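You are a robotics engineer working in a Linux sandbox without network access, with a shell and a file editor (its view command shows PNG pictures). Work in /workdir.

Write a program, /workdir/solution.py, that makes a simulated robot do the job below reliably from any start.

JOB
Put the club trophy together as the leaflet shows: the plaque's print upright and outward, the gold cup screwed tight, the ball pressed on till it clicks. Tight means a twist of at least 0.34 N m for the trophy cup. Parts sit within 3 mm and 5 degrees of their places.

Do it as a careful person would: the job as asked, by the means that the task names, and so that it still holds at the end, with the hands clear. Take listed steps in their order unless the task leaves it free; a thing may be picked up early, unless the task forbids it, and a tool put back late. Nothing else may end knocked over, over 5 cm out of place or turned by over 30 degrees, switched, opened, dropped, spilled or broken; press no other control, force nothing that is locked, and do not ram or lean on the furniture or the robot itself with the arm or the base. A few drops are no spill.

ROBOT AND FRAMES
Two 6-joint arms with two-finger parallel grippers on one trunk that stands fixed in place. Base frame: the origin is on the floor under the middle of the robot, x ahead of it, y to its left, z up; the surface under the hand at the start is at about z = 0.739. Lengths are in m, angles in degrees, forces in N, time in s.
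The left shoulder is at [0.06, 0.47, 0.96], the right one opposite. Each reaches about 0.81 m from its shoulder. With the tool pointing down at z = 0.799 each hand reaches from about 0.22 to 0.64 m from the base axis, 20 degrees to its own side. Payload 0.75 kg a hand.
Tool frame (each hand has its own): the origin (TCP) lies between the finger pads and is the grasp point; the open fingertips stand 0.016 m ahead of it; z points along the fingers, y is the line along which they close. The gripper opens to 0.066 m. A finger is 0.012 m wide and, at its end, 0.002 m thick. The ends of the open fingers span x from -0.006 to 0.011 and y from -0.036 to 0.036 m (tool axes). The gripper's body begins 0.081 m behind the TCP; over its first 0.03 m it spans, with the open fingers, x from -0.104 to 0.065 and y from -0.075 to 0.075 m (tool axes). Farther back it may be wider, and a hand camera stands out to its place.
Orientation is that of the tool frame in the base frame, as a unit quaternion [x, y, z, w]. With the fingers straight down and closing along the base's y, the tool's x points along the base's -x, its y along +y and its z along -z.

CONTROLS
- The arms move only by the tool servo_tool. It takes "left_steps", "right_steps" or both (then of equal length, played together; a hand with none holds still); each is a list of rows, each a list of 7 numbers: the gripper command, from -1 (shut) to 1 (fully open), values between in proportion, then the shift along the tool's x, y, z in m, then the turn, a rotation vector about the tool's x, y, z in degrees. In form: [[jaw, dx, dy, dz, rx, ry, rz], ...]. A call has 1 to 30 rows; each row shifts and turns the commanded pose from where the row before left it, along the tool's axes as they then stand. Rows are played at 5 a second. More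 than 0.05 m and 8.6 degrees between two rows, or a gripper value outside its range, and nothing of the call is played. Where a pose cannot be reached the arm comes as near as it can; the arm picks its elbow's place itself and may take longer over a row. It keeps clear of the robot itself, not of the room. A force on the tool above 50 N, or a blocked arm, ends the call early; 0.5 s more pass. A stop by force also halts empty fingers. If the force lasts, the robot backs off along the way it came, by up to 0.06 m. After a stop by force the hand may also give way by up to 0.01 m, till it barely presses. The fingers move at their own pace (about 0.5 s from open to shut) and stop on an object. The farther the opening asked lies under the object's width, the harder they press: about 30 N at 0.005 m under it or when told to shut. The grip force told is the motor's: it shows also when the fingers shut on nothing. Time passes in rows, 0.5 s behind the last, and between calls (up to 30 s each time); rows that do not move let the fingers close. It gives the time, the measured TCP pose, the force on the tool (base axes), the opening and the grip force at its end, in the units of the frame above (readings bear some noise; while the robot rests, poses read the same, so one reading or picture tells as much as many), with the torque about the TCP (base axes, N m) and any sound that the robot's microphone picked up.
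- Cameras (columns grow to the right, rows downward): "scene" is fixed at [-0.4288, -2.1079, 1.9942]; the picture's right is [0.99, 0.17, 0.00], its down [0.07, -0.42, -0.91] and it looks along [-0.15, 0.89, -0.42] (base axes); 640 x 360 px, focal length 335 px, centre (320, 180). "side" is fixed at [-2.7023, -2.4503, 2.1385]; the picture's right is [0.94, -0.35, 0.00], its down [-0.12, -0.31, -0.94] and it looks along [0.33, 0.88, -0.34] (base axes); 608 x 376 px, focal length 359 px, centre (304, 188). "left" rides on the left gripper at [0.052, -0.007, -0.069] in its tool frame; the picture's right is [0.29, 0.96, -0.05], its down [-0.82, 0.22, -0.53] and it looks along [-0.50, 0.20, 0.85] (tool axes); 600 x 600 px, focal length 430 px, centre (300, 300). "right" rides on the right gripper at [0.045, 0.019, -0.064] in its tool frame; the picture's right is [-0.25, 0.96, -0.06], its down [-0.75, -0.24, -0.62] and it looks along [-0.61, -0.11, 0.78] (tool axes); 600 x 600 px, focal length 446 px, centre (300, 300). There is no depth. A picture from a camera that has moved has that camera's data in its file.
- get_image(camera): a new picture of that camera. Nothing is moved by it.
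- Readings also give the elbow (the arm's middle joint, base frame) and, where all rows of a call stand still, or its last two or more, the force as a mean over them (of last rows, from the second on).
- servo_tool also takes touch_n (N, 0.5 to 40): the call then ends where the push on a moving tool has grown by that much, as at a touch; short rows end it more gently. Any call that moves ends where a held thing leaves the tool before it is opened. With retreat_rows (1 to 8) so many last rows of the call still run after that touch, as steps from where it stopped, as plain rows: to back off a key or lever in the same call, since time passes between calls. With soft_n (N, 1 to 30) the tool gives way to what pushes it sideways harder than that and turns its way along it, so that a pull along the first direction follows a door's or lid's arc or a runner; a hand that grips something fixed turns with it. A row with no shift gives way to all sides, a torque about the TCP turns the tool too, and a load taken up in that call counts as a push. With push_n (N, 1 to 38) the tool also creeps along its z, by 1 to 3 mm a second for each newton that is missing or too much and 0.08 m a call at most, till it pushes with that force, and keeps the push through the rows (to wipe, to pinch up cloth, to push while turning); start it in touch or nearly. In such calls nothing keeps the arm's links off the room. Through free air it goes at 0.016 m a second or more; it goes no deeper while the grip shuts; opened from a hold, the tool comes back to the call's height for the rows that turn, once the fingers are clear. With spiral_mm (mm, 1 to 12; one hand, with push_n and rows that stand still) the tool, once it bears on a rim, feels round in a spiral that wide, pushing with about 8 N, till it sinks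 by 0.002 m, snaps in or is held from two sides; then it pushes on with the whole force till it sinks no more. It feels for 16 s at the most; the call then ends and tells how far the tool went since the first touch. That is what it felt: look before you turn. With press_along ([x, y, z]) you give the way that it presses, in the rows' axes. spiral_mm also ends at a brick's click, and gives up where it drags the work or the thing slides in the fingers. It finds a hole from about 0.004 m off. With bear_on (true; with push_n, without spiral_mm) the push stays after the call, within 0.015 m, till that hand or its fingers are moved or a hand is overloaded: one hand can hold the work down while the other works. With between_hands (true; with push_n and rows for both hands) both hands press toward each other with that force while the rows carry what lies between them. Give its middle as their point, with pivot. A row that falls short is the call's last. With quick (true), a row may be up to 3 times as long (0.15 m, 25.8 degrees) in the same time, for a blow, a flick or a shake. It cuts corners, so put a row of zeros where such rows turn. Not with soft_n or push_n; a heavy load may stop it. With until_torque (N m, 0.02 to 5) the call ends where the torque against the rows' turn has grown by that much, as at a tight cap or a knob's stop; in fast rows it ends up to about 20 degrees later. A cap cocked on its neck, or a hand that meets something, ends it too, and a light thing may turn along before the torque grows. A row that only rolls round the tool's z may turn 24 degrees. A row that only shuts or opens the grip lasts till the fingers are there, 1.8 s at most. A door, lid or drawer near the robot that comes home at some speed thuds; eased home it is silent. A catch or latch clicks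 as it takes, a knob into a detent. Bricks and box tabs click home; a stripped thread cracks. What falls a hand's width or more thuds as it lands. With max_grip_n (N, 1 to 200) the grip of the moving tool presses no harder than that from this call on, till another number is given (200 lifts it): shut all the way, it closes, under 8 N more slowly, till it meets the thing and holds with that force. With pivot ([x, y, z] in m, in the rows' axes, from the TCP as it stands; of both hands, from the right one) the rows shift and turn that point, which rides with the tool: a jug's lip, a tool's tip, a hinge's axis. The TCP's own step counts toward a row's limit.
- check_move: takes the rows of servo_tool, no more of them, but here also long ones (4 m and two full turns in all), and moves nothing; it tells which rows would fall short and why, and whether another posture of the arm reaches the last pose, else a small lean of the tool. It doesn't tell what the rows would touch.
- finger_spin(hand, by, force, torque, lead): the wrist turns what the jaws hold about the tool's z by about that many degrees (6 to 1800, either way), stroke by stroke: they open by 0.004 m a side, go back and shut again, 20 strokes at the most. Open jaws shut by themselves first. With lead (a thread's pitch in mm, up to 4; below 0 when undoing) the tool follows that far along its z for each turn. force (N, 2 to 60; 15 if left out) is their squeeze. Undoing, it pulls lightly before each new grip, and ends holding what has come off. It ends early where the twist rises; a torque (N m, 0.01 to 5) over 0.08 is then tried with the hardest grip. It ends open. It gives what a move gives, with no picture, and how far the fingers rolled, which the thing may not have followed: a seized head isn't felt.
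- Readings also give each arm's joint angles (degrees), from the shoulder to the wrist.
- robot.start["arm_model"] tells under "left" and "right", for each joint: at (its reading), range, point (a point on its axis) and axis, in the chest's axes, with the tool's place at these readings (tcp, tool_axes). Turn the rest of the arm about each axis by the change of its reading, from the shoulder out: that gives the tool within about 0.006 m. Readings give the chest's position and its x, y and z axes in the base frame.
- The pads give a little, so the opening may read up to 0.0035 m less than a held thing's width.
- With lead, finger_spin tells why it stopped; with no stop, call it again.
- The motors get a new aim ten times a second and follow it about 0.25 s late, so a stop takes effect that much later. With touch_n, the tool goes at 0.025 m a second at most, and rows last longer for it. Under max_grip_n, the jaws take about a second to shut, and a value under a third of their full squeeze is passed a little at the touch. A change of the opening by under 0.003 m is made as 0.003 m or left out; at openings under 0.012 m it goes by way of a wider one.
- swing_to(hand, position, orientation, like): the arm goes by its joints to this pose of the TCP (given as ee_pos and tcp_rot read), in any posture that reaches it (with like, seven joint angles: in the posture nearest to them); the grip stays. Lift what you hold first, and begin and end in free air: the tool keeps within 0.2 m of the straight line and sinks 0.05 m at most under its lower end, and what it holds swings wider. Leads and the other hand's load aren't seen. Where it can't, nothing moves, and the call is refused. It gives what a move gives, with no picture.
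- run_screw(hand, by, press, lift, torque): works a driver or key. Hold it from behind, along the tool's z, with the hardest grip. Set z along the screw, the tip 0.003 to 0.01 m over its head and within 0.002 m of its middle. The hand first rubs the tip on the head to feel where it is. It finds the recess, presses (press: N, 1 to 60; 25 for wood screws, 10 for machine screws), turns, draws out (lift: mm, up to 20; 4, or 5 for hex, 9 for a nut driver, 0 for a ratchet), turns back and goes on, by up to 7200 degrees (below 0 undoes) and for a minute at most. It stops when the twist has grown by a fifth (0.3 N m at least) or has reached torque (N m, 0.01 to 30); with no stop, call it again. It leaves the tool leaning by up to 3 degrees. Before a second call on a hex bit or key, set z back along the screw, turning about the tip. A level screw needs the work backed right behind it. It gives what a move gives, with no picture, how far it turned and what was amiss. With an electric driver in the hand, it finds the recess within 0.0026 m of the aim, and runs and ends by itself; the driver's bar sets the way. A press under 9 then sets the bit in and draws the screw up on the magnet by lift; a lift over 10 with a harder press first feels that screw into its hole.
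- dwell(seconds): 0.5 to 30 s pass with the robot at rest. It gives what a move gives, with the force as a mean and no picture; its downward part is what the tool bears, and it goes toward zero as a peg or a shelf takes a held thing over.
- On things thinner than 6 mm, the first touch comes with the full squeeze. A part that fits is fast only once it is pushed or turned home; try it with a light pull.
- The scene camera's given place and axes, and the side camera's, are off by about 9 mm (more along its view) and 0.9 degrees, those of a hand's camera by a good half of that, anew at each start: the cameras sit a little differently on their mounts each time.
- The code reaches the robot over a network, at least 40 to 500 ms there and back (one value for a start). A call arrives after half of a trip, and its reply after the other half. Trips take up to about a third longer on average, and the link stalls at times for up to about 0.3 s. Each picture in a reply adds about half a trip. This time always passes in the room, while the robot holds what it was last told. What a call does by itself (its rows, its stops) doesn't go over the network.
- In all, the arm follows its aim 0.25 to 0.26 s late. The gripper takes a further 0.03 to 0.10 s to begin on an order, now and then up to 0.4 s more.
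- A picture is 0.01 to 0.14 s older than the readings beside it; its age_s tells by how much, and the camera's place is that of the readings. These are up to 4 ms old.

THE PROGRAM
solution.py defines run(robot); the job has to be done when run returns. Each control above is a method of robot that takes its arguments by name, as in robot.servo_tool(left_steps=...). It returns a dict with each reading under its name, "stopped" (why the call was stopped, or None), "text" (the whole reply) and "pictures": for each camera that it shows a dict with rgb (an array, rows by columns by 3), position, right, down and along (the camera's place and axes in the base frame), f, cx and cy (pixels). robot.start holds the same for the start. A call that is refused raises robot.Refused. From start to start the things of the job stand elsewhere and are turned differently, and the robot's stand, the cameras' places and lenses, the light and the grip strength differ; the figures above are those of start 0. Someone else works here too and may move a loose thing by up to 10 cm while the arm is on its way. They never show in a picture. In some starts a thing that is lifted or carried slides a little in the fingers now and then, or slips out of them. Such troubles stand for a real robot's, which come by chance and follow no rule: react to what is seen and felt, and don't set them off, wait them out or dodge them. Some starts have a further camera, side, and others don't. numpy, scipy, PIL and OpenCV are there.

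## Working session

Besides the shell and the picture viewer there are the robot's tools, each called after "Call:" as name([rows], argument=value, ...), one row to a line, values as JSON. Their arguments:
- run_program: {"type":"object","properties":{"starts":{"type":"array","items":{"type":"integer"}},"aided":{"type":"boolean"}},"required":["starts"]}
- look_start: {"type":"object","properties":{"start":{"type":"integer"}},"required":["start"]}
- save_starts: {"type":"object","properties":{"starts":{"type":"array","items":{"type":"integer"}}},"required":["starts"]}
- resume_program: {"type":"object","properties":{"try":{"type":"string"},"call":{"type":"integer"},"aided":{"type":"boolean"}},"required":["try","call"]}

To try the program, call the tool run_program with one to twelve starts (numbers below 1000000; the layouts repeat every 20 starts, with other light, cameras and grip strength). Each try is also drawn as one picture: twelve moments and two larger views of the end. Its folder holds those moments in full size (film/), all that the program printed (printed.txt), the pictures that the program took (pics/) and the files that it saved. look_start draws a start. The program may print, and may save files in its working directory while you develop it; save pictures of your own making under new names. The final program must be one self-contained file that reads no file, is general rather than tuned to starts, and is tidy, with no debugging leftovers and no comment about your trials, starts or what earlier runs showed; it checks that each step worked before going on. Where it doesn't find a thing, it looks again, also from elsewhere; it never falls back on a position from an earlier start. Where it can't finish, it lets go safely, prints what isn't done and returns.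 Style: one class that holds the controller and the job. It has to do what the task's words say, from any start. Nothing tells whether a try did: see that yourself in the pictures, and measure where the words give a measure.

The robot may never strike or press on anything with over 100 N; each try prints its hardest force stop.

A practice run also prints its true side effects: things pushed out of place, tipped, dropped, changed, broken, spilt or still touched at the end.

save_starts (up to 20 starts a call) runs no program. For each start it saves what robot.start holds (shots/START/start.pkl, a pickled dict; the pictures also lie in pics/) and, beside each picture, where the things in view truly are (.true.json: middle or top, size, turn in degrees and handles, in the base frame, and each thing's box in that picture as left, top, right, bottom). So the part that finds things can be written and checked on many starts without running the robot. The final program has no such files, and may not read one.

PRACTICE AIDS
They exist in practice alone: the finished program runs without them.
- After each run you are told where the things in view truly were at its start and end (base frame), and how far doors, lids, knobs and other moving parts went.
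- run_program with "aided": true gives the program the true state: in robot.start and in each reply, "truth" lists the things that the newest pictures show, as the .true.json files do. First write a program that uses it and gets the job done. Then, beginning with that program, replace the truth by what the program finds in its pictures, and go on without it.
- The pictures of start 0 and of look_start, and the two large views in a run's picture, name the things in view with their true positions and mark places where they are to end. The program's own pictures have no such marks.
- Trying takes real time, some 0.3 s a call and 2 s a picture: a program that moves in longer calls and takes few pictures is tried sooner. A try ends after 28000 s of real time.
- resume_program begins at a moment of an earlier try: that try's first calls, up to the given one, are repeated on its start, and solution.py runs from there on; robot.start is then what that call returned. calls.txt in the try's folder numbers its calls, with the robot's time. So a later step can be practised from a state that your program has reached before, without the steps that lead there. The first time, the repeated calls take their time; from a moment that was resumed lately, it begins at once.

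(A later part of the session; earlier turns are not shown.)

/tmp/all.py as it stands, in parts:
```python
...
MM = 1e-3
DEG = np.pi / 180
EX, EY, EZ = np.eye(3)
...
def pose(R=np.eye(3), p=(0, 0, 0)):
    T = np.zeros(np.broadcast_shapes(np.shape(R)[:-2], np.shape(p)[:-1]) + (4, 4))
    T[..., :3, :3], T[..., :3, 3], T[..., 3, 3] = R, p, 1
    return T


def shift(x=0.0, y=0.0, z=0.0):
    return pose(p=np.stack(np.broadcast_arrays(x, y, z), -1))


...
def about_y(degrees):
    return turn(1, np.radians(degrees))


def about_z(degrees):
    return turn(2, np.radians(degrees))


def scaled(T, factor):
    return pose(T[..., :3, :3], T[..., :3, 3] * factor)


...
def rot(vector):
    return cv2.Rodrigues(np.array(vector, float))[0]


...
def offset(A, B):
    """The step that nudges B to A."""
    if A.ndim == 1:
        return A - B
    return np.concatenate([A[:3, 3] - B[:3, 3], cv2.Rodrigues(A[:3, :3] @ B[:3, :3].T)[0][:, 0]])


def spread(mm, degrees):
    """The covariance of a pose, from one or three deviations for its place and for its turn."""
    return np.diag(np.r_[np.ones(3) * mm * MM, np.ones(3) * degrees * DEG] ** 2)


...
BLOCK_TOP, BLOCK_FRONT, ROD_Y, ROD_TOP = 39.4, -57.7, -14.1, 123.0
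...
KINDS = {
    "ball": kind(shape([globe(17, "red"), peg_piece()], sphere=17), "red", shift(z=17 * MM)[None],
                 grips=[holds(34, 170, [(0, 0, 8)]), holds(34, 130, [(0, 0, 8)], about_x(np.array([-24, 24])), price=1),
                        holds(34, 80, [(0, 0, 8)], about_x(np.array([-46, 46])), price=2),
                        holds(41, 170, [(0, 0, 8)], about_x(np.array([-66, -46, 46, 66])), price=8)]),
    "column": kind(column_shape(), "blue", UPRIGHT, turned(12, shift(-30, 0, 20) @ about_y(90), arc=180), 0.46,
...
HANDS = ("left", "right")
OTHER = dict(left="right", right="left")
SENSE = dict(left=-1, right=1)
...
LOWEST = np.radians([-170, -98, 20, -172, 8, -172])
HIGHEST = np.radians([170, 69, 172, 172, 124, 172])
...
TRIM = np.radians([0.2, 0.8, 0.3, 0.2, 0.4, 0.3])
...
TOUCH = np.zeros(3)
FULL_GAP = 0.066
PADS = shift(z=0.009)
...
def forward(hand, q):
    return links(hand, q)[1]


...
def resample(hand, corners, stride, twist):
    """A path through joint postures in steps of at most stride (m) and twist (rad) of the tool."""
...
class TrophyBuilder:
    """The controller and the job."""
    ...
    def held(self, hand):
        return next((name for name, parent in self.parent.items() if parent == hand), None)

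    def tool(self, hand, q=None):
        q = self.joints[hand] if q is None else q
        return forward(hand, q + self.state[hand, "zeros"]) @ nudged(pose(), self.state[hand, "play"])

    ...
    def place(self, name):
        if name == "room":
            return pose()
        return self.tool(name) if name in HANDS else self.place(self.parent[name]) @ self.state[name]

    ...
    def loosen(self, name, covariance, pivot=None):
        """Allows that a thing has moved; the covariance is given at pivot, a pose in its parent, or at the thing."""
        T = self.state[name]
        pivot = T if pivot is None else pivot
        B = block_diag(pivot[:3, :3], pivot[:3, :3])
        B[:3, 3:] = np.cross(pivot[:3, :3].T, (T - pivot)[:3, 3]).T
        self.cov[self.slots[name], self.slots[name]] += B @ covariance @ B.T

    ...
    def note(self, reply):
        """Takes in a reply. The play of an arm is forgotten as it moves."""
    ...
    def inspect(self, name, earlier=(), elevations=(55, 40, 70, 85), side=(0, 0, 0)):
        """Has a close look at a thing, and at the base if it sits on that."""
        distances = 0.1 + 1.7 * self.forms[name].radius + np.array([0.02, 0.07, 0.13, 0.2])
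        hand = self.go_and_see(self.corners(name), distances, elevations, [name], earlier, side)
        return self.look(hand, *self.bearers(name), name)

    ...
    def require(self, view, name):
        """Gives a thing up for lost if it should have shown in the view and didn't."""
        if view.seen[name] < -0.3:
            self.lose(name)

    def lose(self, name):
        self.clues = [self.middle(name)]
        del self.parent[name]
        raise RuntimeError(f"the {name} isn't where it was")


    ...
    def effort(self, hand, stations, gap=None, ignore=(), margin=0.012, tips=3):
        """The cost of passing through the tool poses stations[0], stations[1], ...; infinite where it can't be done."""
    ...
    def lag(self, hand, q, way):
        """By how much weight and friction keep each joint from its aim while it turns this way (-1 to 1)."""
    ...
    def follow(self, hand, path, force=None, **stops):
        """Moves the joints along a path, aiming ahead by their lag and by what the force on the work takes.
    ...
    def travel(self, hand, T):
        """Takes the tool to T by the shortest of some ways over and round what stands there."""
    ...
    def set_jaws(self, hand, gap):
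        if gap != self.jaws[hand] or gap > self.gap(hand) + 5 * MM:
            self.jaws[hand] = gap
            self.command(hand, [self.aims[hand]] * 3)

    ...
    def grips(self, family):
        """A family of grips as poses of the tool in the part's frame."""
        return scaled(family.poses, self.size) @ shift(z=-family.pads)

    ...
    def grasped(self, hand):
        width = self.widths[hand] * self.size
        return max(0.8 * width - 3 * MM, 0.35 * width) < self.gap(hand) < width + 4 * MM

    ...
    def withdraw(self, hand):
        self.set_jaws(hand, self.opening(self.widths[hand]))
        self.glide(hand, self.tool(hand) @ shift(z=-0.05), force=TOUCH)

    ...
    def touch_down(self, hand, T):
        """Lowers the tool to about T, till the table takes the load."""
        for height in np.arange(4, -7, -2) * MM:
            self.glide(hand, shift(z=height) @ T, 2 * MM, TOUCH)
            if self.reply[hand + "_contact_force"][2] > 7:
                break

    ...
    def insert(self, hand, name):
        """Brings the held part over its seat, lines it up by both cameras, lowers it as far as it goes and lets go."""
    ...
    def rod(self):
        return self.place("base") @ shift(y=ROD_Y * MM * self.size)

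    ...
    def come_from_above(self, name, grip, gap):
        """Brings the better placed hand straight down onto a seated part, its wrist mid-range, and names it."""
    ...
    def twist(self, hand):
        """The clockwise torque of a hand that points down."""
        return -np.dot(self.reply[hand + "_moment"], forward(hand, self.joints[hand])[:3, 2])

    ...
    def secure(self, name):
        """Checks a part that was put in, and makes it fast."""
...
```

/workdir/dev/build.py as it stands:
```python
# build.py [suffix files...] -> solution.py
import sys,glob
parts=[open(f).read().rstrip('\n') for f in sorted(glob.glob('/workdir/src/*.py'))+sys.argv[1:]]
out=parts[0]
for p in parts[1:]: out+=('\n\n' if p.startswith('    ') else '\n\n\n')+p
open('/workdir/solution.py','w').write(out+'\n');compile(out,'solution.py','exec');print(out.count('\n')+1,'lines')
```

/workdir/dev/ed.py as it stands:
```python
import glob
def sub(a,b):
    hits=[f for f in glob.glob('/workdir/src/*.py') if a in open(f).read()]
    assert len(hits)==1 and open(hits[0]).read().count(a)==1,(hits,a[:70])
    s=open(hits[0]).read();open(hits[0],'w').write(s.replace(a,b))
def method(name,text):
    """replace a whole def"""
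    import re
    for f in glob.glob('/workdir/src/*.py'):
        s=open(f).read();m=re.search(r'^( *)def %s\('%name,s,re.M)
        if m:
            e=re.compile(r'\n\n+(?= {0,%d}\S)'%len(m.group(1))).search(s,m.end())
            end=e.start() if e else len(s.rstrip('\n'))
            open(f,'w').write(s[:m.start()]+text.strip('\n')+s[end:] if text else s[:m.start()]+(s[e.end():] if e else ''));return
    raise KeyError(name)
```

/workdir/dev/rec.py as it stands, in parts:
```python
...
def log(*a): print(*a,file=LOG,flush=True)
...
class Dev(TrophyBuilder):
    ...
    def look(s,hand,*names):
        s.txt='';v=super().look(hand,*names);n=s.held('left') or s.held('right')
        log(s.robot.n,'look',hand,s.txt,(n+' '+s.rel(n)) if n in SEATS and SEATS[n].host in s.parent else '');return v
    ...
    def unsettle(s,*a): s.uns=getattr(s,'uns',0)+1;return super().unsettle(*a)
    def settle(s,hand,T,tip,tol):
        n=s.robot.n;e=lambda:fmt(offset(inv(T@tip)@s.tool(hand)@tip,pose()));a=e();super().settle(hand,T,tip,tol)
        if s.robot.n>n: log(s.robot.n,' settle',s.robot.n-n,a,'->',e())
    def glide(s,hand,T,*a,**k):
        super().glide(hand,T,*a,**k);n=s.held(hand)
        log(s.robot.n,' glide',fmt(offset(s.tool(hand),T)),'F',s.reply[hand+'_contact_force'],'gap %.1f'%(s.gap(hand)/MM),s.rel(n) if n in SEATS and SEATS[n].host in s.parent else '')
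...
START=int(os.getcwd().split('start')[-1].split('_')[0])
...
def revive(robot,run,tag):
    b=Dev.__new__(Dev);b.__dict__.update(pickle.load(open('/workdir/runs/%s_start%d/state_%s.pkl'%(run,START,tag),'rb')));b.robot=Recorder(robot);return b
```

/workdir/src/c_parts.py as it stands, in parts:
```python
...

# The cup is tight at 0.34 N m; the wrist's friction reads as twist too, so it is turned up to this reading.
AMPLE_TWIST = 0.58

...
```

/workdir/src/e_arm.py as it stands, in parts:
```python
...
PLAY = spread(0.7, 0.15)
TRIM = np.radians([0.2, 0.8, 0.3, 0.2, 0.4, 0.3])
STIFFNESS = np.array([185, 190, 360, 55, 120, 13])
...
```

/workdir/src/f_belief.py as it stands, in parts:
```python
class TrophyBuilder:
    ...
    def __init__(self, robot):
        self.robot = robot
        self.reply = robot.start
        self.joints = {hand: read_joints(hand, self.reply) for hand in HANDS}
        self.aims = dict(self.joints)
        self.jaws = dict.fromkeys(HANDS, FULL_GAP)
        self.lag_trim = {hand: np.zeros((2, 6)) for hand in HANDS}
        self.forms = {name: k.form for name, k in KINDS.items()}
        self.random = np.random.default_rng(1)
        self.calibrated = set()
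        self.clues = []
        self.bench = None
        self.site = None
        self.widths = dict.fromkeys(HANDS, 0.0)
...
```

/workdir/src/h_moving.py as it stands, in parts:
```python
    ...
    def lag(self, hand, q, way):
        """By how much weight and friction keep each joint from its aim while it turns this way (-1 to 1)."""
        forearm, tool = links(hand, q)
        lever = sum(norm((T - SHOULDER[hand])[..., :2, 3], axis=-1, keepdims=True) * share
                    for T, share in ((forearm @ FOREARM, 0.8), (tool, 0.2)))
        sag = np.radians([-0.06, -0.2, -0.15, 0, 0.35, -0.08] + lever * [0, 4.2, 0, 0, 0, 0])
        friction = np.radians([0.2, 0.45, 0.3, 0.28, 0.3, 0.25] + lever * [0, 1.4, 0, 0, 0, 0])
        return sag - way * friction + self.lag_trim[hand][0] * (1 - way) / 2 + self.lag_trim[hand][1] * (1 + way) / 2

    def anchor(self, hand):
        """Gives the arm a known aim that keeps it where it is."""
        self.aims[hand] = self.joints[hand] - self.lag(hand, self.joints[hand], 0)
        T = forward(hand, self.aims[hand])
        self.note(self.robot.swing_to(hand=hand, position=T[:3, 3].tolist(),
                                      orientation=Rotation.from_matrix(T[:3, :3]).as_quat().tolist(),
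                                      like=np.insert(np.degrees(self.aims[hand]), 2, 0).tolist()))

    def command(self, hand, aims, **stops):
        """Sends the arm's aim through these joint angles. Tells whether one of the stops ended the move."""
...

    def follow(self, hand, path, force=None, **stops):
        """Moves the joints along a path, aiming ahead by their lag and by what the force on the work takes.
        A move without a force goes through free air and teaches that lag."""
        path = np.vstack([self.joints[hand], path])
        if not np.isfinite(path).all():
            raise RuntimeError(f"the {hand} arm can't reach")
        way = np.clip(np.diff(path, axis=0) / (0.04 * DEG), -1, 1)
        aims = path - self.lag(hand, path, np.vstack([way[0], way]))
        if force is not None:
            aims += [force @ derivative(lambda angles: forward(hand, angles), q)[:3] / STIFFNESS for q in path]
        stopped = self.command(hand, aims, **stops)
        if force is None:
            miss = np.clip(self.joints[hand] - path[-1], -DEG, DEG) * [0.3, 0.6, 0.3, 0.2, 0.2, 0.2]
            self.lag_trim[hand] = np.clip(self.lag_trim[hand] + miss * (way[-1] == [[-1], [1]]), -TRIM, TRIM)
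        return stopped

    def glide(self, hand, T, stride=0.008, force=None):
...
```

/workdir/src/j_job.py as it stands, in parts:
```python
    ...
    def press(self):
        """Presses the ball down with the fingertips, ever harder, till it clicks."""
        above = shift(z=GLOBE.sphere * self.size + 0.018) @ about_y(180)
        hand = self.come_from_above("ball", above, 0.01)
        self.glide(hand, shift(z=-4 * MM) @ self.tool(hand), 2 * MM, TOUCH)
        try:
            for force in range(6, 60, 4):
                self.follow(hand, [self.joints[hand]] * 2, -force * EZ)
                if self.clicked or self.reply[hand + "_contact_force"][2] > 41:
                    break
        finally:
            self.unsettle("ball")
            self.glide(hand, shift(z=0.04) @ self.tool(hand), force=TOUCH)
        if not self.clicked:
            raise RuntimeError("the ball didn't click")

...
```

View /tmp/m.png

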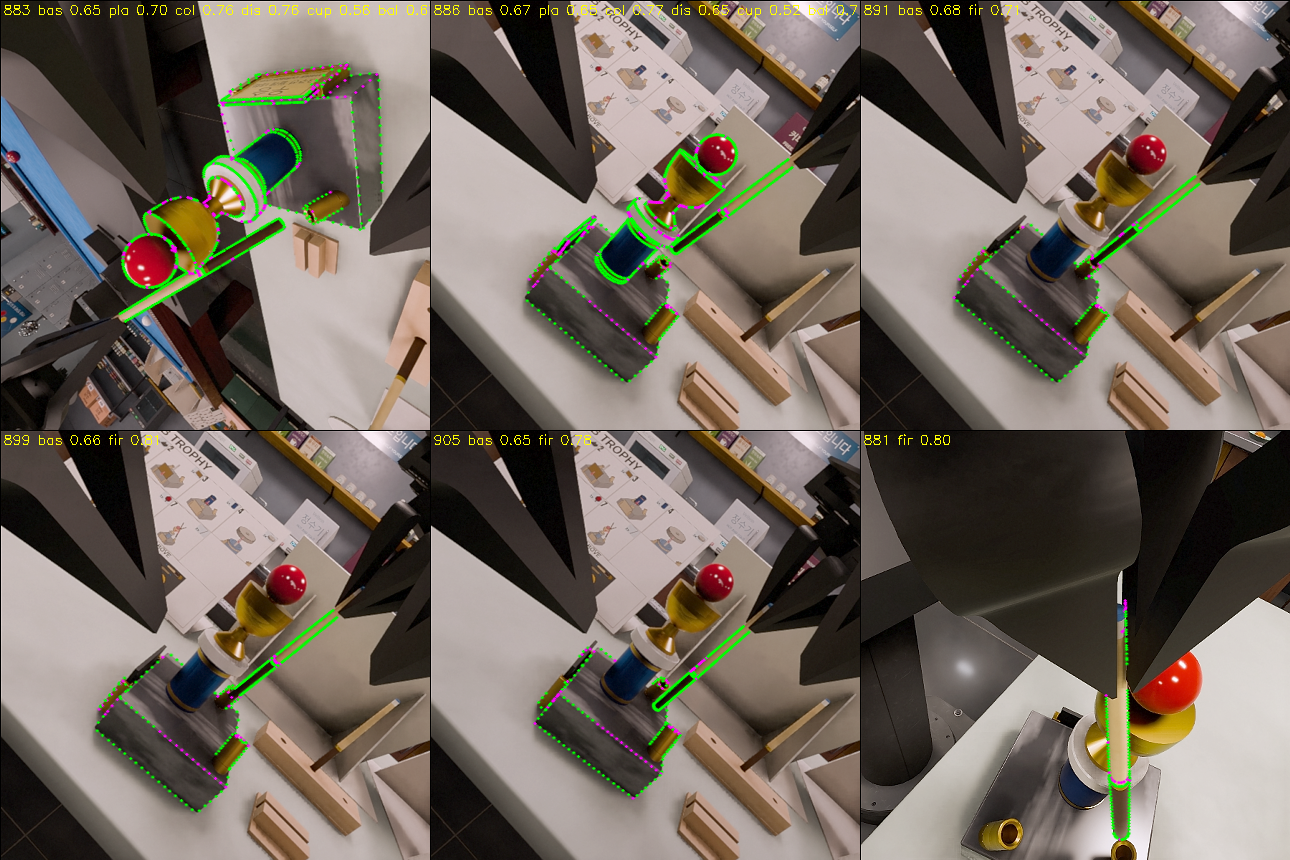

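```bash
cd /workdir && cat src/d_vision.py | sed -n 1,205p; python dev/pics.py 020_start0 3 430 886:380,310,90 891:370,320,90 899:370,320,90 -f
```

```text
# ---------------------------------------------------------------- fitting shapes to pictures
# Here a pose T takes a shape, at its nominal size, into the camera's frame.

def prepare(picture):
    """A picture with its gradients and half-size maps: one for each edge direction and each colour."""
    rgb = picture["rgb"].astype(np.float32)
    small = cv2.resize(cv2.GaussianBlur(rgb, (0, 0), 1.0), None, fx=0.5, fy=0.5, interpolation=cv2.INTER_AREA)
    plain = small[(small.min(2) > 0.6 * small.max(2)) & (small.max(2) > 70)]
    white = np.median(plain, axis=0) if len(plain) > 500 else np.full(3, 150.0)
    opponent = np.array([[0.33, 0.34, 0.33], [0.6, -0.6, 0], [0.35, 0.35, -0.7]], np.float32)
    smooth = cv2.GaussianBlur(rgb ** 0.8 @ opponent.T * np.float32(190 / white.mean() ** 0.8), (0, 0), 0.7)
    gx, gy = (cv2.Scharr(smooth, cv2.CV_32F, *d) / 32 for d in ((1, 0), (0, 1)))
    xx, yy, xy = (cv2.GaussianBlur((a * b).sum(2), (0, 0), 0.7) for a, b in ((gx, gx), (gy, gy), (gx, gy)))
    strength = np.hypot(xx - yy, 2 * xy) ** 0.5
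    heading = np.arctan2(2 * xy, xx - yy)
    grain = max(2.5 * np.median(strength), 1.5)
    response = strength ** 2 / (strength ** 2 + (1.5 * grain) ** 2)
    maps = []
    for k in range(BINS):
        m = cv2.dilate(response * ramp(np.cos(heading - np.float32(2 * np.pi * k / BINS)), 0.55, 0.88), np.ones((3, 3)))
        maps.append(cv2.GaussianBlur(m[::2, ::2], (0, 0), 0.9))
    balanced = (small / white ** 0.7 / white.mean() ** 0.3).astype(np.float32)
    hue, sat, val = cv2.split(cv2.cvtColor(balanced, cv2.COLOR_RGB2HSV))
    around = cv2.medianBlur(np.clip(val * 100, 0, 255).astype(np.uint8), 101) / np.float32(100) + 0.01

    def near(h, full, none):
        return ramp(np.abs((hue - h + 180) % 360 - 180), none, full)

    lit = ramp(val * sat, 0.05, 0.12)
    gold = near(38, 17, 27) * ramp(sat, 0.3, 0.5) * lit
    colours = dict(red=near(0, 10, 18) * ramp(sat, 0.55, 0.75) * lit, blue=near(212, 22, 35) * ramp(sat, 0.2, 0.4) * lit,
                   gold=gold, mirror=np.maximum(gold, near(35, 25, 60) * ramp(small[..., 0], 205, 235) * 0.8),
                   dark=ramp(val, 0.7, 0.45), pale=ramp(sat, 0.3, 0.2) * ramp(val / around, 0.9, 1.15) * ramp(val, 0.5, 0.7),
                   wood=near(25, 28, 42) * ramp(sat, 0.09, 0.2) * ramp(val, 0.2, 0.4),
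                   stone=np.maximum(ramp(val, 0.9, 0.6), 0.5 * ramp(val, 1.15, 1.4)) * ramp(sat * val, 0.3, 0.2))
    return Record(gx=gx, gy=gy, grain=grain, maps=np.array(maps + [colours[c] for c in COLOURS], np.float32),
                  f=picture["f"], centre=np.array([picture["cx"], picture["cy"]]) - 0.5,
                  rgb=picture["rgb"])


def project(view, points):
    return points[..., :2] / np.maximum(points[..., 2:], 1e-3) * view.f + view.centre


def in_sight(view, points):
    """Which points of the camera's frame fall on the picture."""
    rows, columns = view.rgb.shape[:2]
    u, v = project(view, points).T
    return (points[:, 2] > 0.01) & (u > 3) & (v > 3) & (u < columns - 4) & (v < rows - 4)


def unhidden(view, form, T, points, pieces, screens):
    """Which points of the shape are in plain view; screens lists the (shape, pose) of other things."""
    seen = in_sight(view, apply(T, points))
    seen[seen] = ~hidden(form, inv(T)[:3, 3], points[seen], pieces[seen])
    for other, place in screens:
        back = inv(place)
        seen[seen] = ~hidden(other, back[:3, 3], apply(back @ T, points[seen]))
    return seen


def trace(view, form, T, screens=(), count=260):
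    """About count visible outline samples, spaced evenly in the picture, and the share that is visible."""
    points, tangents, lengths, weights, pieces = outline(form, inv(T)[:3, 3])
    P = apply(T, points)
    span = norm(project(view, P + tangents @ T[:3, :3].T * lengths[:, None]) - project(view, P), axis=1)
    span = np.minimum(span, 12) * (weights > 0) * np.maximum(weights, 1)
    spacing = max(span.sum() / count, 2.0)
    chosen = np.flatnonzero(np.diff(np.r_[0, np.cumsum(span)] // spacing) > 0)
    index = chosen[unhidden(view, form, T, points[chosen], pieces[chosen], screens)]
    return Record(index=index, points=points[index], tangents=tangents[index], weights=np.minimum(weights[index], 1),
                  pieces=pieces[index], spacing=spacing, share=len(index) / max(len(chosen), 1))


def imaged(view, samples, T):
    """The samples' pixels and normals, and how far they move along these as T is nudged."""
    P = apply(T, samples.points)
    pixels = project(view, P)
    along = unit(project(view, P + samples.tangents @ T[:3, :3].T * 1e-4) - pixels)
    normals = along[:, ::-1] * (1, -1)
    g = np.c_[normals, -(normals * P[:, :2]).sum(1) / P[:, 2]] * view.f / P[:, 2:]
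    return pixels, normals, np.c_[g, np.cross(P - T[:3, 3], g)]


def edge_peaks(view, pixels, normals, reach):
    """Distances and strengths (0 to 1) of the picture's edges along each normal."""
    steps = np.arange(-reach - 1, reach + 2, 0.75, dtype=np.float32)
    u, v = (pixels[:, None] + steps[:, None] * normals[:, None]).astype(np.float32).transpose(2, 0, 1)
    gx, gy = (cv2.remap(g, u, v, cv2.INTER_CUBIC) for g in (view.gx, view.gy))
    nx, ny = normals[:, 0, None, None], normals[:, 1, None, None]
    across, along = ((gx * nx + gy * ny) ** 2).sum(2), ((gx * ny - gy * nx) ** 2).sum(2)
    m = np.sqrt(across)
    before, here, after = m[:, :-2], m[:, 1:-1], m[:, 2:]
    peak = (here > before) & (here >= after)
    distance = steps[1:-1] + 0.375 * peak * (before - after) / np.minimum(before - 2 * here + after, -1e-6)
    clean = np.maximum(across - 3 * along, 0)[:, 1:-1]
    return distance, peak * clean / (clean + view.grain ** 2) * (here / (here.max(1, keepdims=True) + 1e-6)) ** 0.3


def colour_spots(view, form, T, screens=()):
    """Pixels and map numbers of the visible spots of known colour."""
    facing = (unit(inv(T)[:3, 3] - form.spots) * form.spot_normals).sum(1) > 0.25
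    facing[facing] = unhidden(view, form, T, form.spots[facing], form.spot_piece[facing], screens)
    return project(view, apply(T, form.spots[facing])), BINS + form.spot_colour[facing]


def colour_match(view, form, T, screens=()):
    """How well each colour that should show does show."""
    pixels, layers = colour_spots(view, form, T, screens)
    u, v = np.round(pixels / 2 - 0.25).astype(int).T
    values = view.maps[layers, v, u]
    return {COLOURS[k - BINS]: float(values[layers == k].mean()) for k in np.unique(layers)}


def refine(view, form, T, prior, precision, screens=(), widths=(4, 2.5, 1.5, 1, 0.8)):
    """Draws the outline onto the picture's edges. Gives None if too little of the shape is in view."""
    for width in np.array(widths) * max(0.4 * MM * view.f / max(norm(apply(T, form.middle)), 0.07), 1):
        samples = trace(view, form, T, screens)
        if len(samples.index) < 12:
            return None
        pixels, normals, J = imaged(view, samples, T)
        distance, strength = edge_peaks(view, pixels, normals, 2 * width + 1)
        rows, step, away = np.arange(len(J)), np.zeros(6), offset(T, prior)
        for _ in range(4):
            miss = distance - (J @ step)[:, None]
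            pull = strength / (1 + (miss / width / 1.5) ** 2) ** 2
            best = pull.argmax(1)
            w = samples.weights * pull[rows, best] * min(samples.spacing / 10, 1) / (0.45 * width) ** 2
            information = J.T @ (J * w[:, None])
            gradient = J.T @ (w * distance[rows, best])
            step = np.linalg.solve(information + precision, gradient - precision @ away)
        T = nudged(T, step)
    support = pull[rows, best]
    away = offset(T, prior)
    return Record(pose=T, information=information, gradient=gradient - information @ step, share=samples.share,
                  support=np.average(support, weights=samples.weights), length=samples.weights.sum() * samples.spacing,
                  surprise=away @ precision @ away, colours=colour_match(view, form, T, screens),
                  middle=apply(T, form.middle), pixel=norm(apply(T, form.middle)) / view.f / form.half.mean(),
                  samples=samples, supports=support, misses=miss[rows, best])


def slide(view, form, T, reach, screens=(), scatter=None):
    """Slides the shape's outline and colours over the picture by up to reach pixels.
    Gives the best match and the pose moved there; scatter is the covariance of the shift, if known."""
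    samples = trace(view, form, T, screens, 90)
    if len(samples.index) < 8:
        return 0.0, T
    pixels, normals, _ = imaged(view, samples, T)
    layers = np.round(np.arctan2(normals[:, 1], normals[:, 0]) * BINS / np.pi).astype(int) % BINS
    weights = samples.weights / (samples.weights.sum() + 4)
    spots, colours = colour_spots(view, form, T, screens)
    if len(colours):
        kinds, which, counts = np.unique(colours, return_inverse=True, return_counts=True)
        pixels, layers = np.r_[pixels, spots], np.r_[layers, colours]
        weights = np.r_[weights, 0.5 / len(kinds) / counts[which]]
    n = int(reach / 2) + 1
    total = np.zeros((2 * n + 1, 2 * n + 1), np.float32)
    for layer, (u, v), w in zip(layers, np.round(pixels / 2).astype(int), weights.astype(np.float32)):
        top, left = max(n - v, 0), max(n - u, 0)
        patch = view.maps[layer, v - n + top:v + n + 1, u - n + left:u + n + 1]
        total[top:top + patch.shape[0], left:left + patch.shape[1]] += w * patch
    moves = 2 * np.dstack(np.meshgrid(np.arange(-n, n + 1), np.arange(-n, n + 1))).reshape(-1, 2)
    total = total.ravel()
    if scatter is not None:
        total = total - 0.006 * (moves @ inv(scatter) * moves).sum(1)
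    middle = apply(T, form.middle)
    return total.max(), shift(*moves[total.argmax()] * middle[2] / view.f) @ T


def merit(fit):
    colour = np.mean(list(fit.colours.values())) if fit.colours else 0.6
    return (fit.support + 0.4 * colour) * fit.length / (fit.length + 15) - 0.004 * fit.surprise


def locate(view, form, prior, covariance, screens=(), tries=24):
    """The best fit of a shape that is expected at prior, as far from it as the covariance allows."""
    covariance = covariance + np.diag([1e-9] * 3 + [1e-7] * 3)
    middle = apply(prior, form.middle)
    if middle[2] < 0.03:
        return None
    g = np.c_[np.eye(2), -middle[:2] / middle[2]] * view.f / middle[2]
    J = np.c_[g, np.cross(middle - prior[:3, 3], g)]
    scatter = J @ covariance @ J.T + 4 * np.eye(2)
    reach = min(3.2 * np.sqrt(scatter.diagonal().max()), 130)
    gain = covariance @ J.T @ inv(scatter)
    steps = np.random.default_rng(0).standard_normal((tries, 6)) @ np.linalg.cholesky(covariance).T
    steps[0] = 0
    steps -= steps @ J.T @ gain.T
    starts = sorted((slide(view, form, nudged(prior, s), reach, screens, scatter) for s in steps), key=lambda s: -s[0])
    precision = inv(covariance)
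    fits = [refine(view, form, T, prior, precision, screens) for T in [prior] + [T for _, T in starts[:1 + tries // 6]]]
    fits = [f for f in fits if f]
    if not fits:
        return None
    return refine(view, form, max(fits, key=merit).pose, prior, precision, screens, (1.2, 0.8, 0.8))


def convincing(fit, support, tracked):
    """Whether a fit is true. Missing colours must be made up for by the outline, less so for a thing that is tracked."""
    lack = max(0.35 - np.mean(list(fit.colours.values()) or [1]), 0)
    return fit.support > support + lack * (0.45 if tracked else 1.6)


def testimony(fit, expected, noise):
    """Information and gradient of a fit at the expected pose, weakened by noise. Blur makes outlines read
```

View /tmp/m.png

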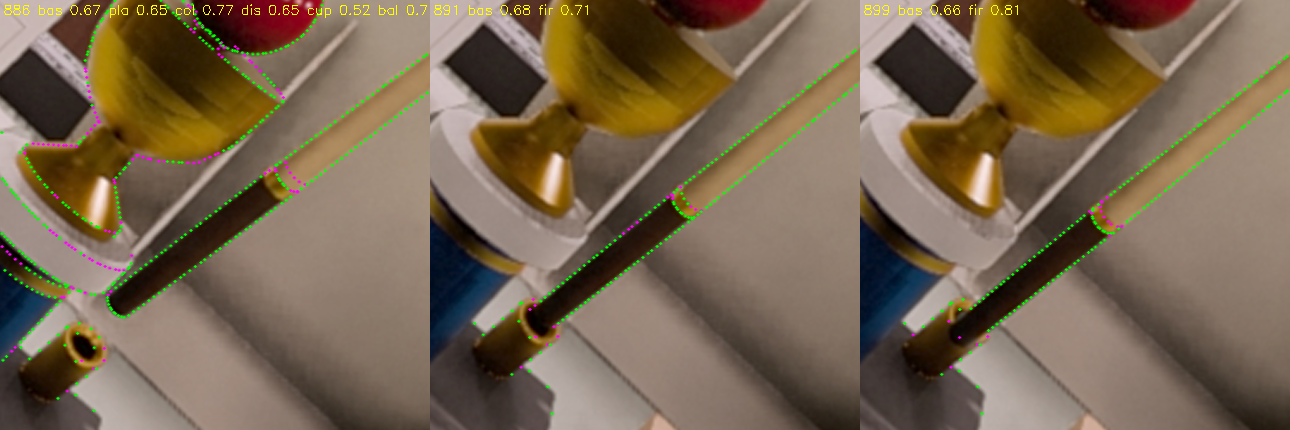

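```bash
cd /workdir && grep -n "== insert\|== press\|== screw\|XX" runs/020_start0/log.txt | cut -c1-110 | sed -n 5,22p; L=$(grep -n "== insert.*ball" runs/020_start0/log.txt | head -1 | cut -d: -f1); sed -n "$L,$((L+24))p" runs/020_start0/log.txt | sed -E 's/(pla|col|dis)\([^)]*\) //g' | cut -c1-165
```

```text
158:215 == screw t 455 cpu 80
208:415 == insert right ball t 750 cpu 86
251:544 XX insert RuntimeError("the ball doesn't go in") <
252:544 == insert right ball t 964 cpu 103
295:673 XX insert RuntimeError("the ball doesn't go in") <
296:673 == insert right ball t 1166 cpu 115
343:802 == press t 1356 cpu 125
353:841 XX press RuntimeError("the right arm didn't get there: stopped in row 4 (right hand): the force on the
357:843 == press t 1417 cpu 127
378:879 == insert right first cue t 1477 cpu 129
400:915 XX seated RuntimeError("the first cue isn't where it was") < lose
406:947 XX RuntimeError('no hand can take the first cue') < fetch
407:947 XX RuntimeError('no hand can take the first cue') < fetch
408:947 XX RuntimeError('no hand can take the first cue') < fetch
409:947 XX RuntimeError('no hand can take the first cue') < fetch
410:947 XX RuntimeError('no hand can take the first cue') < fetch
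411:947 XX RuntimeError('no hand can take the first cue') < fetch
412:947 XX RuntimeError('no hand can take the first cue') < fetch
415 == insert right ball t 750 cpu 86
417 look right  bal(0.7 s0.89 d0.4) ball [2.5 -5.6 30.8 | 0.0 -0.1 0.0]
419 look left  bas(0.5 s0.66 d1.4) cup(0.8 s0.76 d0.5) bal(0.6 s0.81 d2.6!) ball [3.0 -6.3 30.1 | -4.0 -3.5 0.0]
422 look left  bas(0.2 s0.67 d1.2) cup(0.9 s0.61 d0.4) bal(0.8 s0.63 d1.4) ball [2.8 -6.3 29.9 | -4.0 -1.8 0.0]
423  glide [-4.6 -1.4 0.1 | 0.5 -0.0 -0.2] F [3.5, 6.2, 0.2] gap 31.2 [2.1 -4.2 18.6 | -0.1 0.5 0.0]
433  settle 10 [-3.0 3.7 3.1 | 0.2 -0.5 -0.0] -> [-4.8 0.0 -4.5 | -0.4 -0.1 0.5]
434 look left  cup(0.8 s0.60 d0.6) bal(-0.5 s0.48 d0.0) ball [4.9 -1.1 10.9 | 0.5 -0.1 0.0]
444  settle 10 [-5.0 0.1 -4.6 | -0.5 -0.0 0.0] -> [-4.8 0.0 -4.5 | -0.2 -0.4 0.1]
445  glide [-1.0 -3.0 5.3 | 0.3 -0.4 0.1] F [-5.8, -7.4, 11.5] gap 31.2 [3.0 -0.1 10.9 | 0.3 0.3 -0.0]
447 look right  bal(0.7 s0.88 d1.7) ball [0.6 0.9 11.7 | 3.9 2.3 -0.0]
448 look left  cup(0.8 s0.61 d4.2!) bal(0.5 s0.55 d1.5) ball [4.2 -1.1 10.9 | 3.8 2.4 -0.0]
449  glide [-3.5 -4.1 -9.1 | -0.4 0.7 -0.4] F [-4.1, -6.0, -1.8] gap 31.2 [5.1 -2.8 22.4 | -0.6 -0.5 0.0]
450 look right  bal(0.7 s0.89 d0.2) ball [5.1 -2.6 22.5 | 0.2 -0.7 0.0]
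454 look left  cup(0.9 s0.68 d1.2) bal(0.8 s0.69 d1.5!) ball [6.6 -4.4 22.0 | -5.9 -2.6 0.0]
455  glide [-2.8 -2.1 -6.6 | -0.2 0.2 -0.2] F [2.9, 8.0, -0.6] gap 31.2 [2.9 -2.3 11.9 | -0.1 -0.3 0.0]
465  settle 10 [-3.3 1.7 -3.7 | 0.0 0.3 -0.0] -> [-5.0 0.2 -5.0 | -0.3 -0.4 0.3]
466 look left  cup(0.8 s0.65 d0.4) bal(0.7 s0.73 d0.8) ball [5.1 -1.5 11.0 | -0.6 -0.8 0.0]
476  settle 10 [-5.3 0.5 -4.6 | 0.4 0.9 -0.0] -> [-4.5 0.1 -4.7 | -0.1 0.0 0.2]
477  glide [-0.1 -2.0 5.0 | 0.3 -0.6 -0.1] F [-6.0, -7.1, 13.2] gap 31.2 [1.8 0.7 10.5 | 0.5 0.5 -0.0]
479 look right  bal(0.7 s0.84 d1.1) ball [-0.1 2.5 10.5 | 6.9 4.4 -0.0]
480 look left  cup(0.8 s0.66 d1.4) bal(0.8 s0.72 d1.6!) ball [2.5 0.5 11.6 | 0.1 0.0 -0.0]
481  glide [-3.2 -3.9 -8.8 | -0.3 0.8 -0.3] F [0.6, 0.0, -4.1] gap 31.2 [4.8 -2.6 22.6 | -0.7 -0.5 0.0]
482 look right  bal(0.7 s0.85 d1.4) ball [2.6 -0.3 21.7 | 6.4 3.4 -0.0]
484 look left  bas(0.1 s0.65 d5.4) cup(0.9 s0.79 d2.2) bal(0.7 s0.75 d4.7!) ball [3.2 -3.4 23.3 | 8.1 -2.2 0.0]
485  glide [-2.6 -2.1 -5.3 | -0.1 0.2 0.0] F [-3.8, -3.3, 6.8] gap 31.2 [2.7 -2.1 13.2 | -0.1 -0.2 0.0]
```

```bash
cd /workdir && cp -r src /tmp/src_020 && cat > /tmp/e.py <<'E'
exec(open('/workdir/dev/ed.py').read())
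sub("""        self.aims = dict(self.joints)
""","""        self.aims, self.commanded = {}, {}
""")
sub("""[-0.06, -0.2, -0.15, 0, 0.35, -0.08] + lever * [0, 4.2, 0, 0, 0, 0]""","""[0, -0.2, 0.3, 0, 0.08, 0] + lever * [0, 3.4, 0, 0, 0, 0]""")
sub("""[0.2, 0.45, 0.3, 0.28, 0.3, 0.25] + lever * [0, 1.4, 0, 0, 0, 0]""","""[0.16, 0.26, 0.4, 0.2, 0.21, 0.22] + lever * [0, 1.8, 0, 0, 0, 0]""")
sub("TRIM = np.radians([0.2, 0.8, 0.3, 0.2, 0.4, 0.3])","TRIM = np.radians([0.15, 0.6, 0.4, 0.2, 0.3, 0.2])")
sub("""            miss = np.clip(self.joints[hand] - path[-1], -DEG, DEG) * [0.3, 0.6, 0.3, 0.2, 0.2, 0.2]
""","""            miss = 0.15 * np.clip(self.joints[hand] - path[-1], -TRIM, TRIM)
""")
method('anchor','''
    def anchor(self, hand):
        """Gives the arm a known aim that keeps it where it is."""
        self.aims[hand] = self.joints[hand] - self.lag(hand, self.joints[hand], 0)
        T = self.commanded[hand] = forward(hand, self.aims[hand])
        self.note(self.robot.swing_to(hand=hand, position=T[:3, 3].tolist(),
                                      orientation=Rotation.from_matrix(T[:3, :3]).as_quat().tolist(),
                                      like=np.insert(np.degrees(self.aims[hand]), 2, 0).tolist()))
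''')
method('command','''
    def command(self, hand, aims):
        """Sends the arm's aim through these joint angles. The robot rounds each row; the next one makes up for that."""
        aims = np.clip(aims, LOWEST - 2 * DEG, HIGHEST + 2 * DEG)
        aims = resample(hand, [self.aims[hand], *aims, aims[-1]], 0.045, 8 * DEG)
        for batch in np.split(aims, range(30, len(aims), 30)):
            T, rows = self.commanded[hand], []
            for aim in forward(hand, batch):
                step = offset(inv(T) @ aim, pose())
                move, turning = step[:3].round(4), np.degrees(step[3:]).round(2)
                rows.append(np.r_[2 * self.jaws[hand] / FULL_GAP - 1, move, turning].tolist())
                T = T @ pose(rot(turning * DEG), move)
            reply = self.robot.servo_tool(**{hand + "_steps": rows})
            self.note(reply)
            self.aims[hand], self.commanded[hand] = batch[-1], T
            if reply["stopped"] or "approached as far" in reply["text"]:
                for each in HANDS:
                    self.anchor(each)
                if self.held(hand) and "left the tool" in reply["text"]:
                    self.lose(self.held(hand))
                raise RuntimeError(f"the {hand} arm didn't get there: {reply['stopped'] or 'out of reach'}")
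''')
sub("def follow(self, hand, path, force=None, **stops):","def follow(self, hand, path, force=None):")
sub("        stopped = self.command(hand, aims, **stops)\n","        self.command(hand, aims)\n")
sub("""-TRIM, TRIM)
        return stopped
""","""-TRIM, TRIM)
""")
method('screw','''
    def lean(self, hand, force):
        self.follow(hand, [self.joints[hand]] * 2, -force * EZ)

    def roll(self, hand, degrees):
        """Turns the wrist alone, and gives the twist that it then bears."""
        self.command(hand, [self.aims[hand] + np.eye(6)[5] * SENSE[hand] * degrees * DEG])
        return self.twist(hand)

    def steady(self, hand):
        """Holds the base down with the fingertips of a hand, and tells whether it could get there."""
        spots = shift(*np.transpose(list(itertools.product((-50, 0, 50), (-44, -14, 10, 44), [BLOCK_TOP + 7]))))
        ways = about_z(np.arange(0, 360, 20))[:, None] @ about_y(np.array([120, 135, 150, 210, 225, 240]))
        tools = self.place("base") @ scaled(spots, MM * self.size)[:, None, None] @ ways @ shift(z=-0.016)
        tools = tools.reshape(-1, 4, 4)
        cost = self.effort(hand, [tools @ shift(z=-back) for back in (0, 0.02, 0.05)], 0.012, margin=0.03)
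        if not np.isfinite(cost).any():
            return False
        self.set_jaws(hand, 0.012)
        self.travel(hand, tools[cost.argmin()] @ shift(z=-0.05))
        self.glide(hand, tools[cost.argmin()])
        self.touch_down(hand, shift(z=-5 * MM) @ tools[cost.argmin()])
        self.lean(hand, 24)
        return True

    def tighten(self, hand):
        """Turns the held cup on, a little at a time, while the other hand steadies the base. Gives the twist reached."""
        steadied = self.steady(OTHER[hand])
        try:
            self.lean(hand, 2 if steadied else 15)
            twists = [self.roll(hand, 1)]
            while np.mean(twists[-2:]) < AMPLE_TWIST and len(twists) < 14:
                twists.append(self.roll(hand, 1.2))
        finally:
            if steadied:
                self.glide(OTHER[hand], shift(z=7 * MM) @ self.tool(OTHER[hand]), 2 * MM, TOUCH)
                self.glide(OTHER[hand], self.tool(OTHER[hand]) @ shift(z=-0.05))
        return np.sort(twists)[-2:].mean()

    def screw(self):
        """Runs the cup down its thread by the wrist alone, feeling the twist after every few degrees, and tightens it."""
        def regrip():
            self.lean(hand, 0)
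            self.set_jaws(hand, FULL_GAP)
            wound_up = np.r_[self.joints[hand][:5], -158 * DEG * SENSE[hand]]
            self.follow(hand, resample(hand, [self.joints[hand], wound_up], 1, 7.5 * DEG), TOUCH)
            self.loosen("base", spread((2, 2, 0), 0))
            self.loosen("cup", spread((0, 0, 1), 0))
            self.require(self.look(hand, "cup"), "cup")
            self.settle(hand, pose(self.tool(hand)[:3, :3], (self.place("cup") @ grip)[:3, 3]), PADS, 1.2 * MM)
            self.set_jaws(hand, 0)
            if not self.grasped(hand):
                raise RuntimeError("the fingers missed the cup")
            self.lean(hand, 6)

        def stroke():
            regrip()
            return any(all(self.roll(hand, step) > 0.17 for step in (14, 1, 1)) for _ in range(21))

        grip = shift(z=0.05 * self.size) @ about_y(180) @ shift(z=-0.008)
        hand = self.come_from_above("cup", grip, FULL_GAP)
        self.widths[hand] = KINDS["cup"].grips[0].width
        try:
            tight = any(stroke() for _ in range(10)) and self.tighten(hand) > ENOUGH_TWIST
            self.lean(hand, 0)
        finally:
            self.loosen("base", spread((2, 2, 0), (0, 0, 12)), self.rod())
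            self.unsettle("cup")
            self.withdraw(hand)
        self.require(self.inspect("base"), "base")
        if not tight:
            raise RuntimeError("the cup isn't tight yet")
''')
sub("""so it is turned up to this reading.
AMPLE_TWIST = 0.58""","""so these readings are asked for.
ENOUGH_TWIST, AMPLE_TWIST = 0.48, 0.7""")
sub("self.follow(hand, [self.joints[hand]] * 2, -force * EZ)\n                if self.clicked","self.lean(hand, force)\n                if self.clicked")
E
python /tmp/e.py; grep -n "stops" src/*.py; cat > dev/t_screw.py <<'E'
def run(robot):
    global AMPLE_TWIST
    AMPLE_TWIST=3
    import glob
    tag={10:'224',0:'212'}.get(START)
    b=revive(robot,'020',tag);b.commanded={}
    b.lag_trim={h:np.zeros((2,6)) for h in HANDS}
    for h in HANDS: b.anchor(h)
    _t=b.tighten
    def roll(h,d,n):
        for _ in range(n):
            b.command(h,[b.aims[h]+np.eye(6)[5]*SENSE[h]*d*DEG]);log(b.robot.n,'R',d,'tw %.2f q6 %.2f aim %.2f'%(TrophyBuilder.twist(b,h),b.joints[h][5]/DEG,b.aims[h][5]/DEG),b.reply[h+'_contact_force'],b.reply[OTHER[h]+'_contact_force'],(b.tool(OTHER[h])[:3,3]/MM).round(1),'z %.1f'%(b.tool(h)[2,3]/MM))
    def tighten(h):
        log('steady',b.steady(OTHER[h]));b.lean(h,2)
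        b.robot.get_image(camera='scene');b.robot.get_image(camera=OTHER[h])
        roll(h,1,12);roll(h,0,3);roll(h,-.4,12);roll(h,.4,12);roll(h,3,3)
        b.robot.get_image(camera=OTHER[h])
        o=OTHER[h];b.glide(o,shift(z=7*MM)@b.tool(o),2*MM,TOUCH);b.glide(o,b.tool(o)@shift(z=-.05));return 1
    b.tighten=tighten
    b.secure('cup')
E
ls runs/020_start0 | grep state_2; grep -n "== seated cup" runs/020_start{0,7,11}/log.txt | cut -c1-80; python dev/build.py dev/rec.py dev/t_screw.py
```

```text
state_2.pkl
state_212.pkl
runs/020_start0/log.txt:155:212 == seated cup t 450 cpu 79
runs/020_start0/log.txt:193:390 == seated cup t 708 cpu 83
runs/020_start7/log.txt:137:182 == seated cup t 411 cpu 88
runs/020_start7/log.txt:172:341 == seated cup t 666 cpu 92
runs/020_start11/log.txt:127:162 == seated cup t 389 cpu 104
runs/020_start11/log.txt:168:379 == seated cup t 723 cpu 108
2075 lines
```

Call:
resume_program(try="020_start10", call=224, aided=true)

```text
start 10: the program ran to its end; ended at 766 s after 213 calls; force stops 0; side effects: none; picture: runs/021_start10/film.png
truly, at the start (base frame, m): trophy base middle [0.477, -0.041, 0.806], turned 123.0 degrees; model cue middle [0.502, -0.268, 0.835], turned -97.0 degrees; model cue middle [0.495, -0.323, 0.835], turned -97.0 degrees; trophy column middle [0.571, 0.138, 0.774], turned -158.0 degrees; marble disc middle [0.368, 0.192, 0.75], turned 75.0 degrees; plaque middle [0.37, -0.278, 0.774], turned -97.0 degrees; trophy cup middle [0.469, 0.202, 0.774], turned 97.0 degrees; ball finial middle [0.48, -0.475, 0.764], turned -164.0 degrees; trophy leaflet middle [0.738, 0.119, 0.879], turned -96.0 degrees
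truly, at the end (base frame, m): trophy base middle [0.375, -0.112, 0.806], turned 118.0 degrees; model cue middle [0.502, -0.268, 0.835], turned -97.0 degrees; model cue middle [0.495, -0.323, 0.835], turned -97.0 degrees; trophy column middle [0.384, -0.108, 0.815], turned 159.0 degrees; marble disc middle [0.383, -0.108, 0.851], turned -71.0 degrees; plaque middle [0.426, -0.085, 0.774], turned 118.0 degrees; trophy cup middle [0.383, -0.108, 0.887], turned 91.0 degrees; ball finial middle [0.48, -0.475, 0.764], turned -164.0 degrees; wiring chart middle [0.684, -0.311, 0.879], turned 83.0 degrees; trophy leaflet middle [0.738, 0.119, 0.879], turned -96.0 degrees
```

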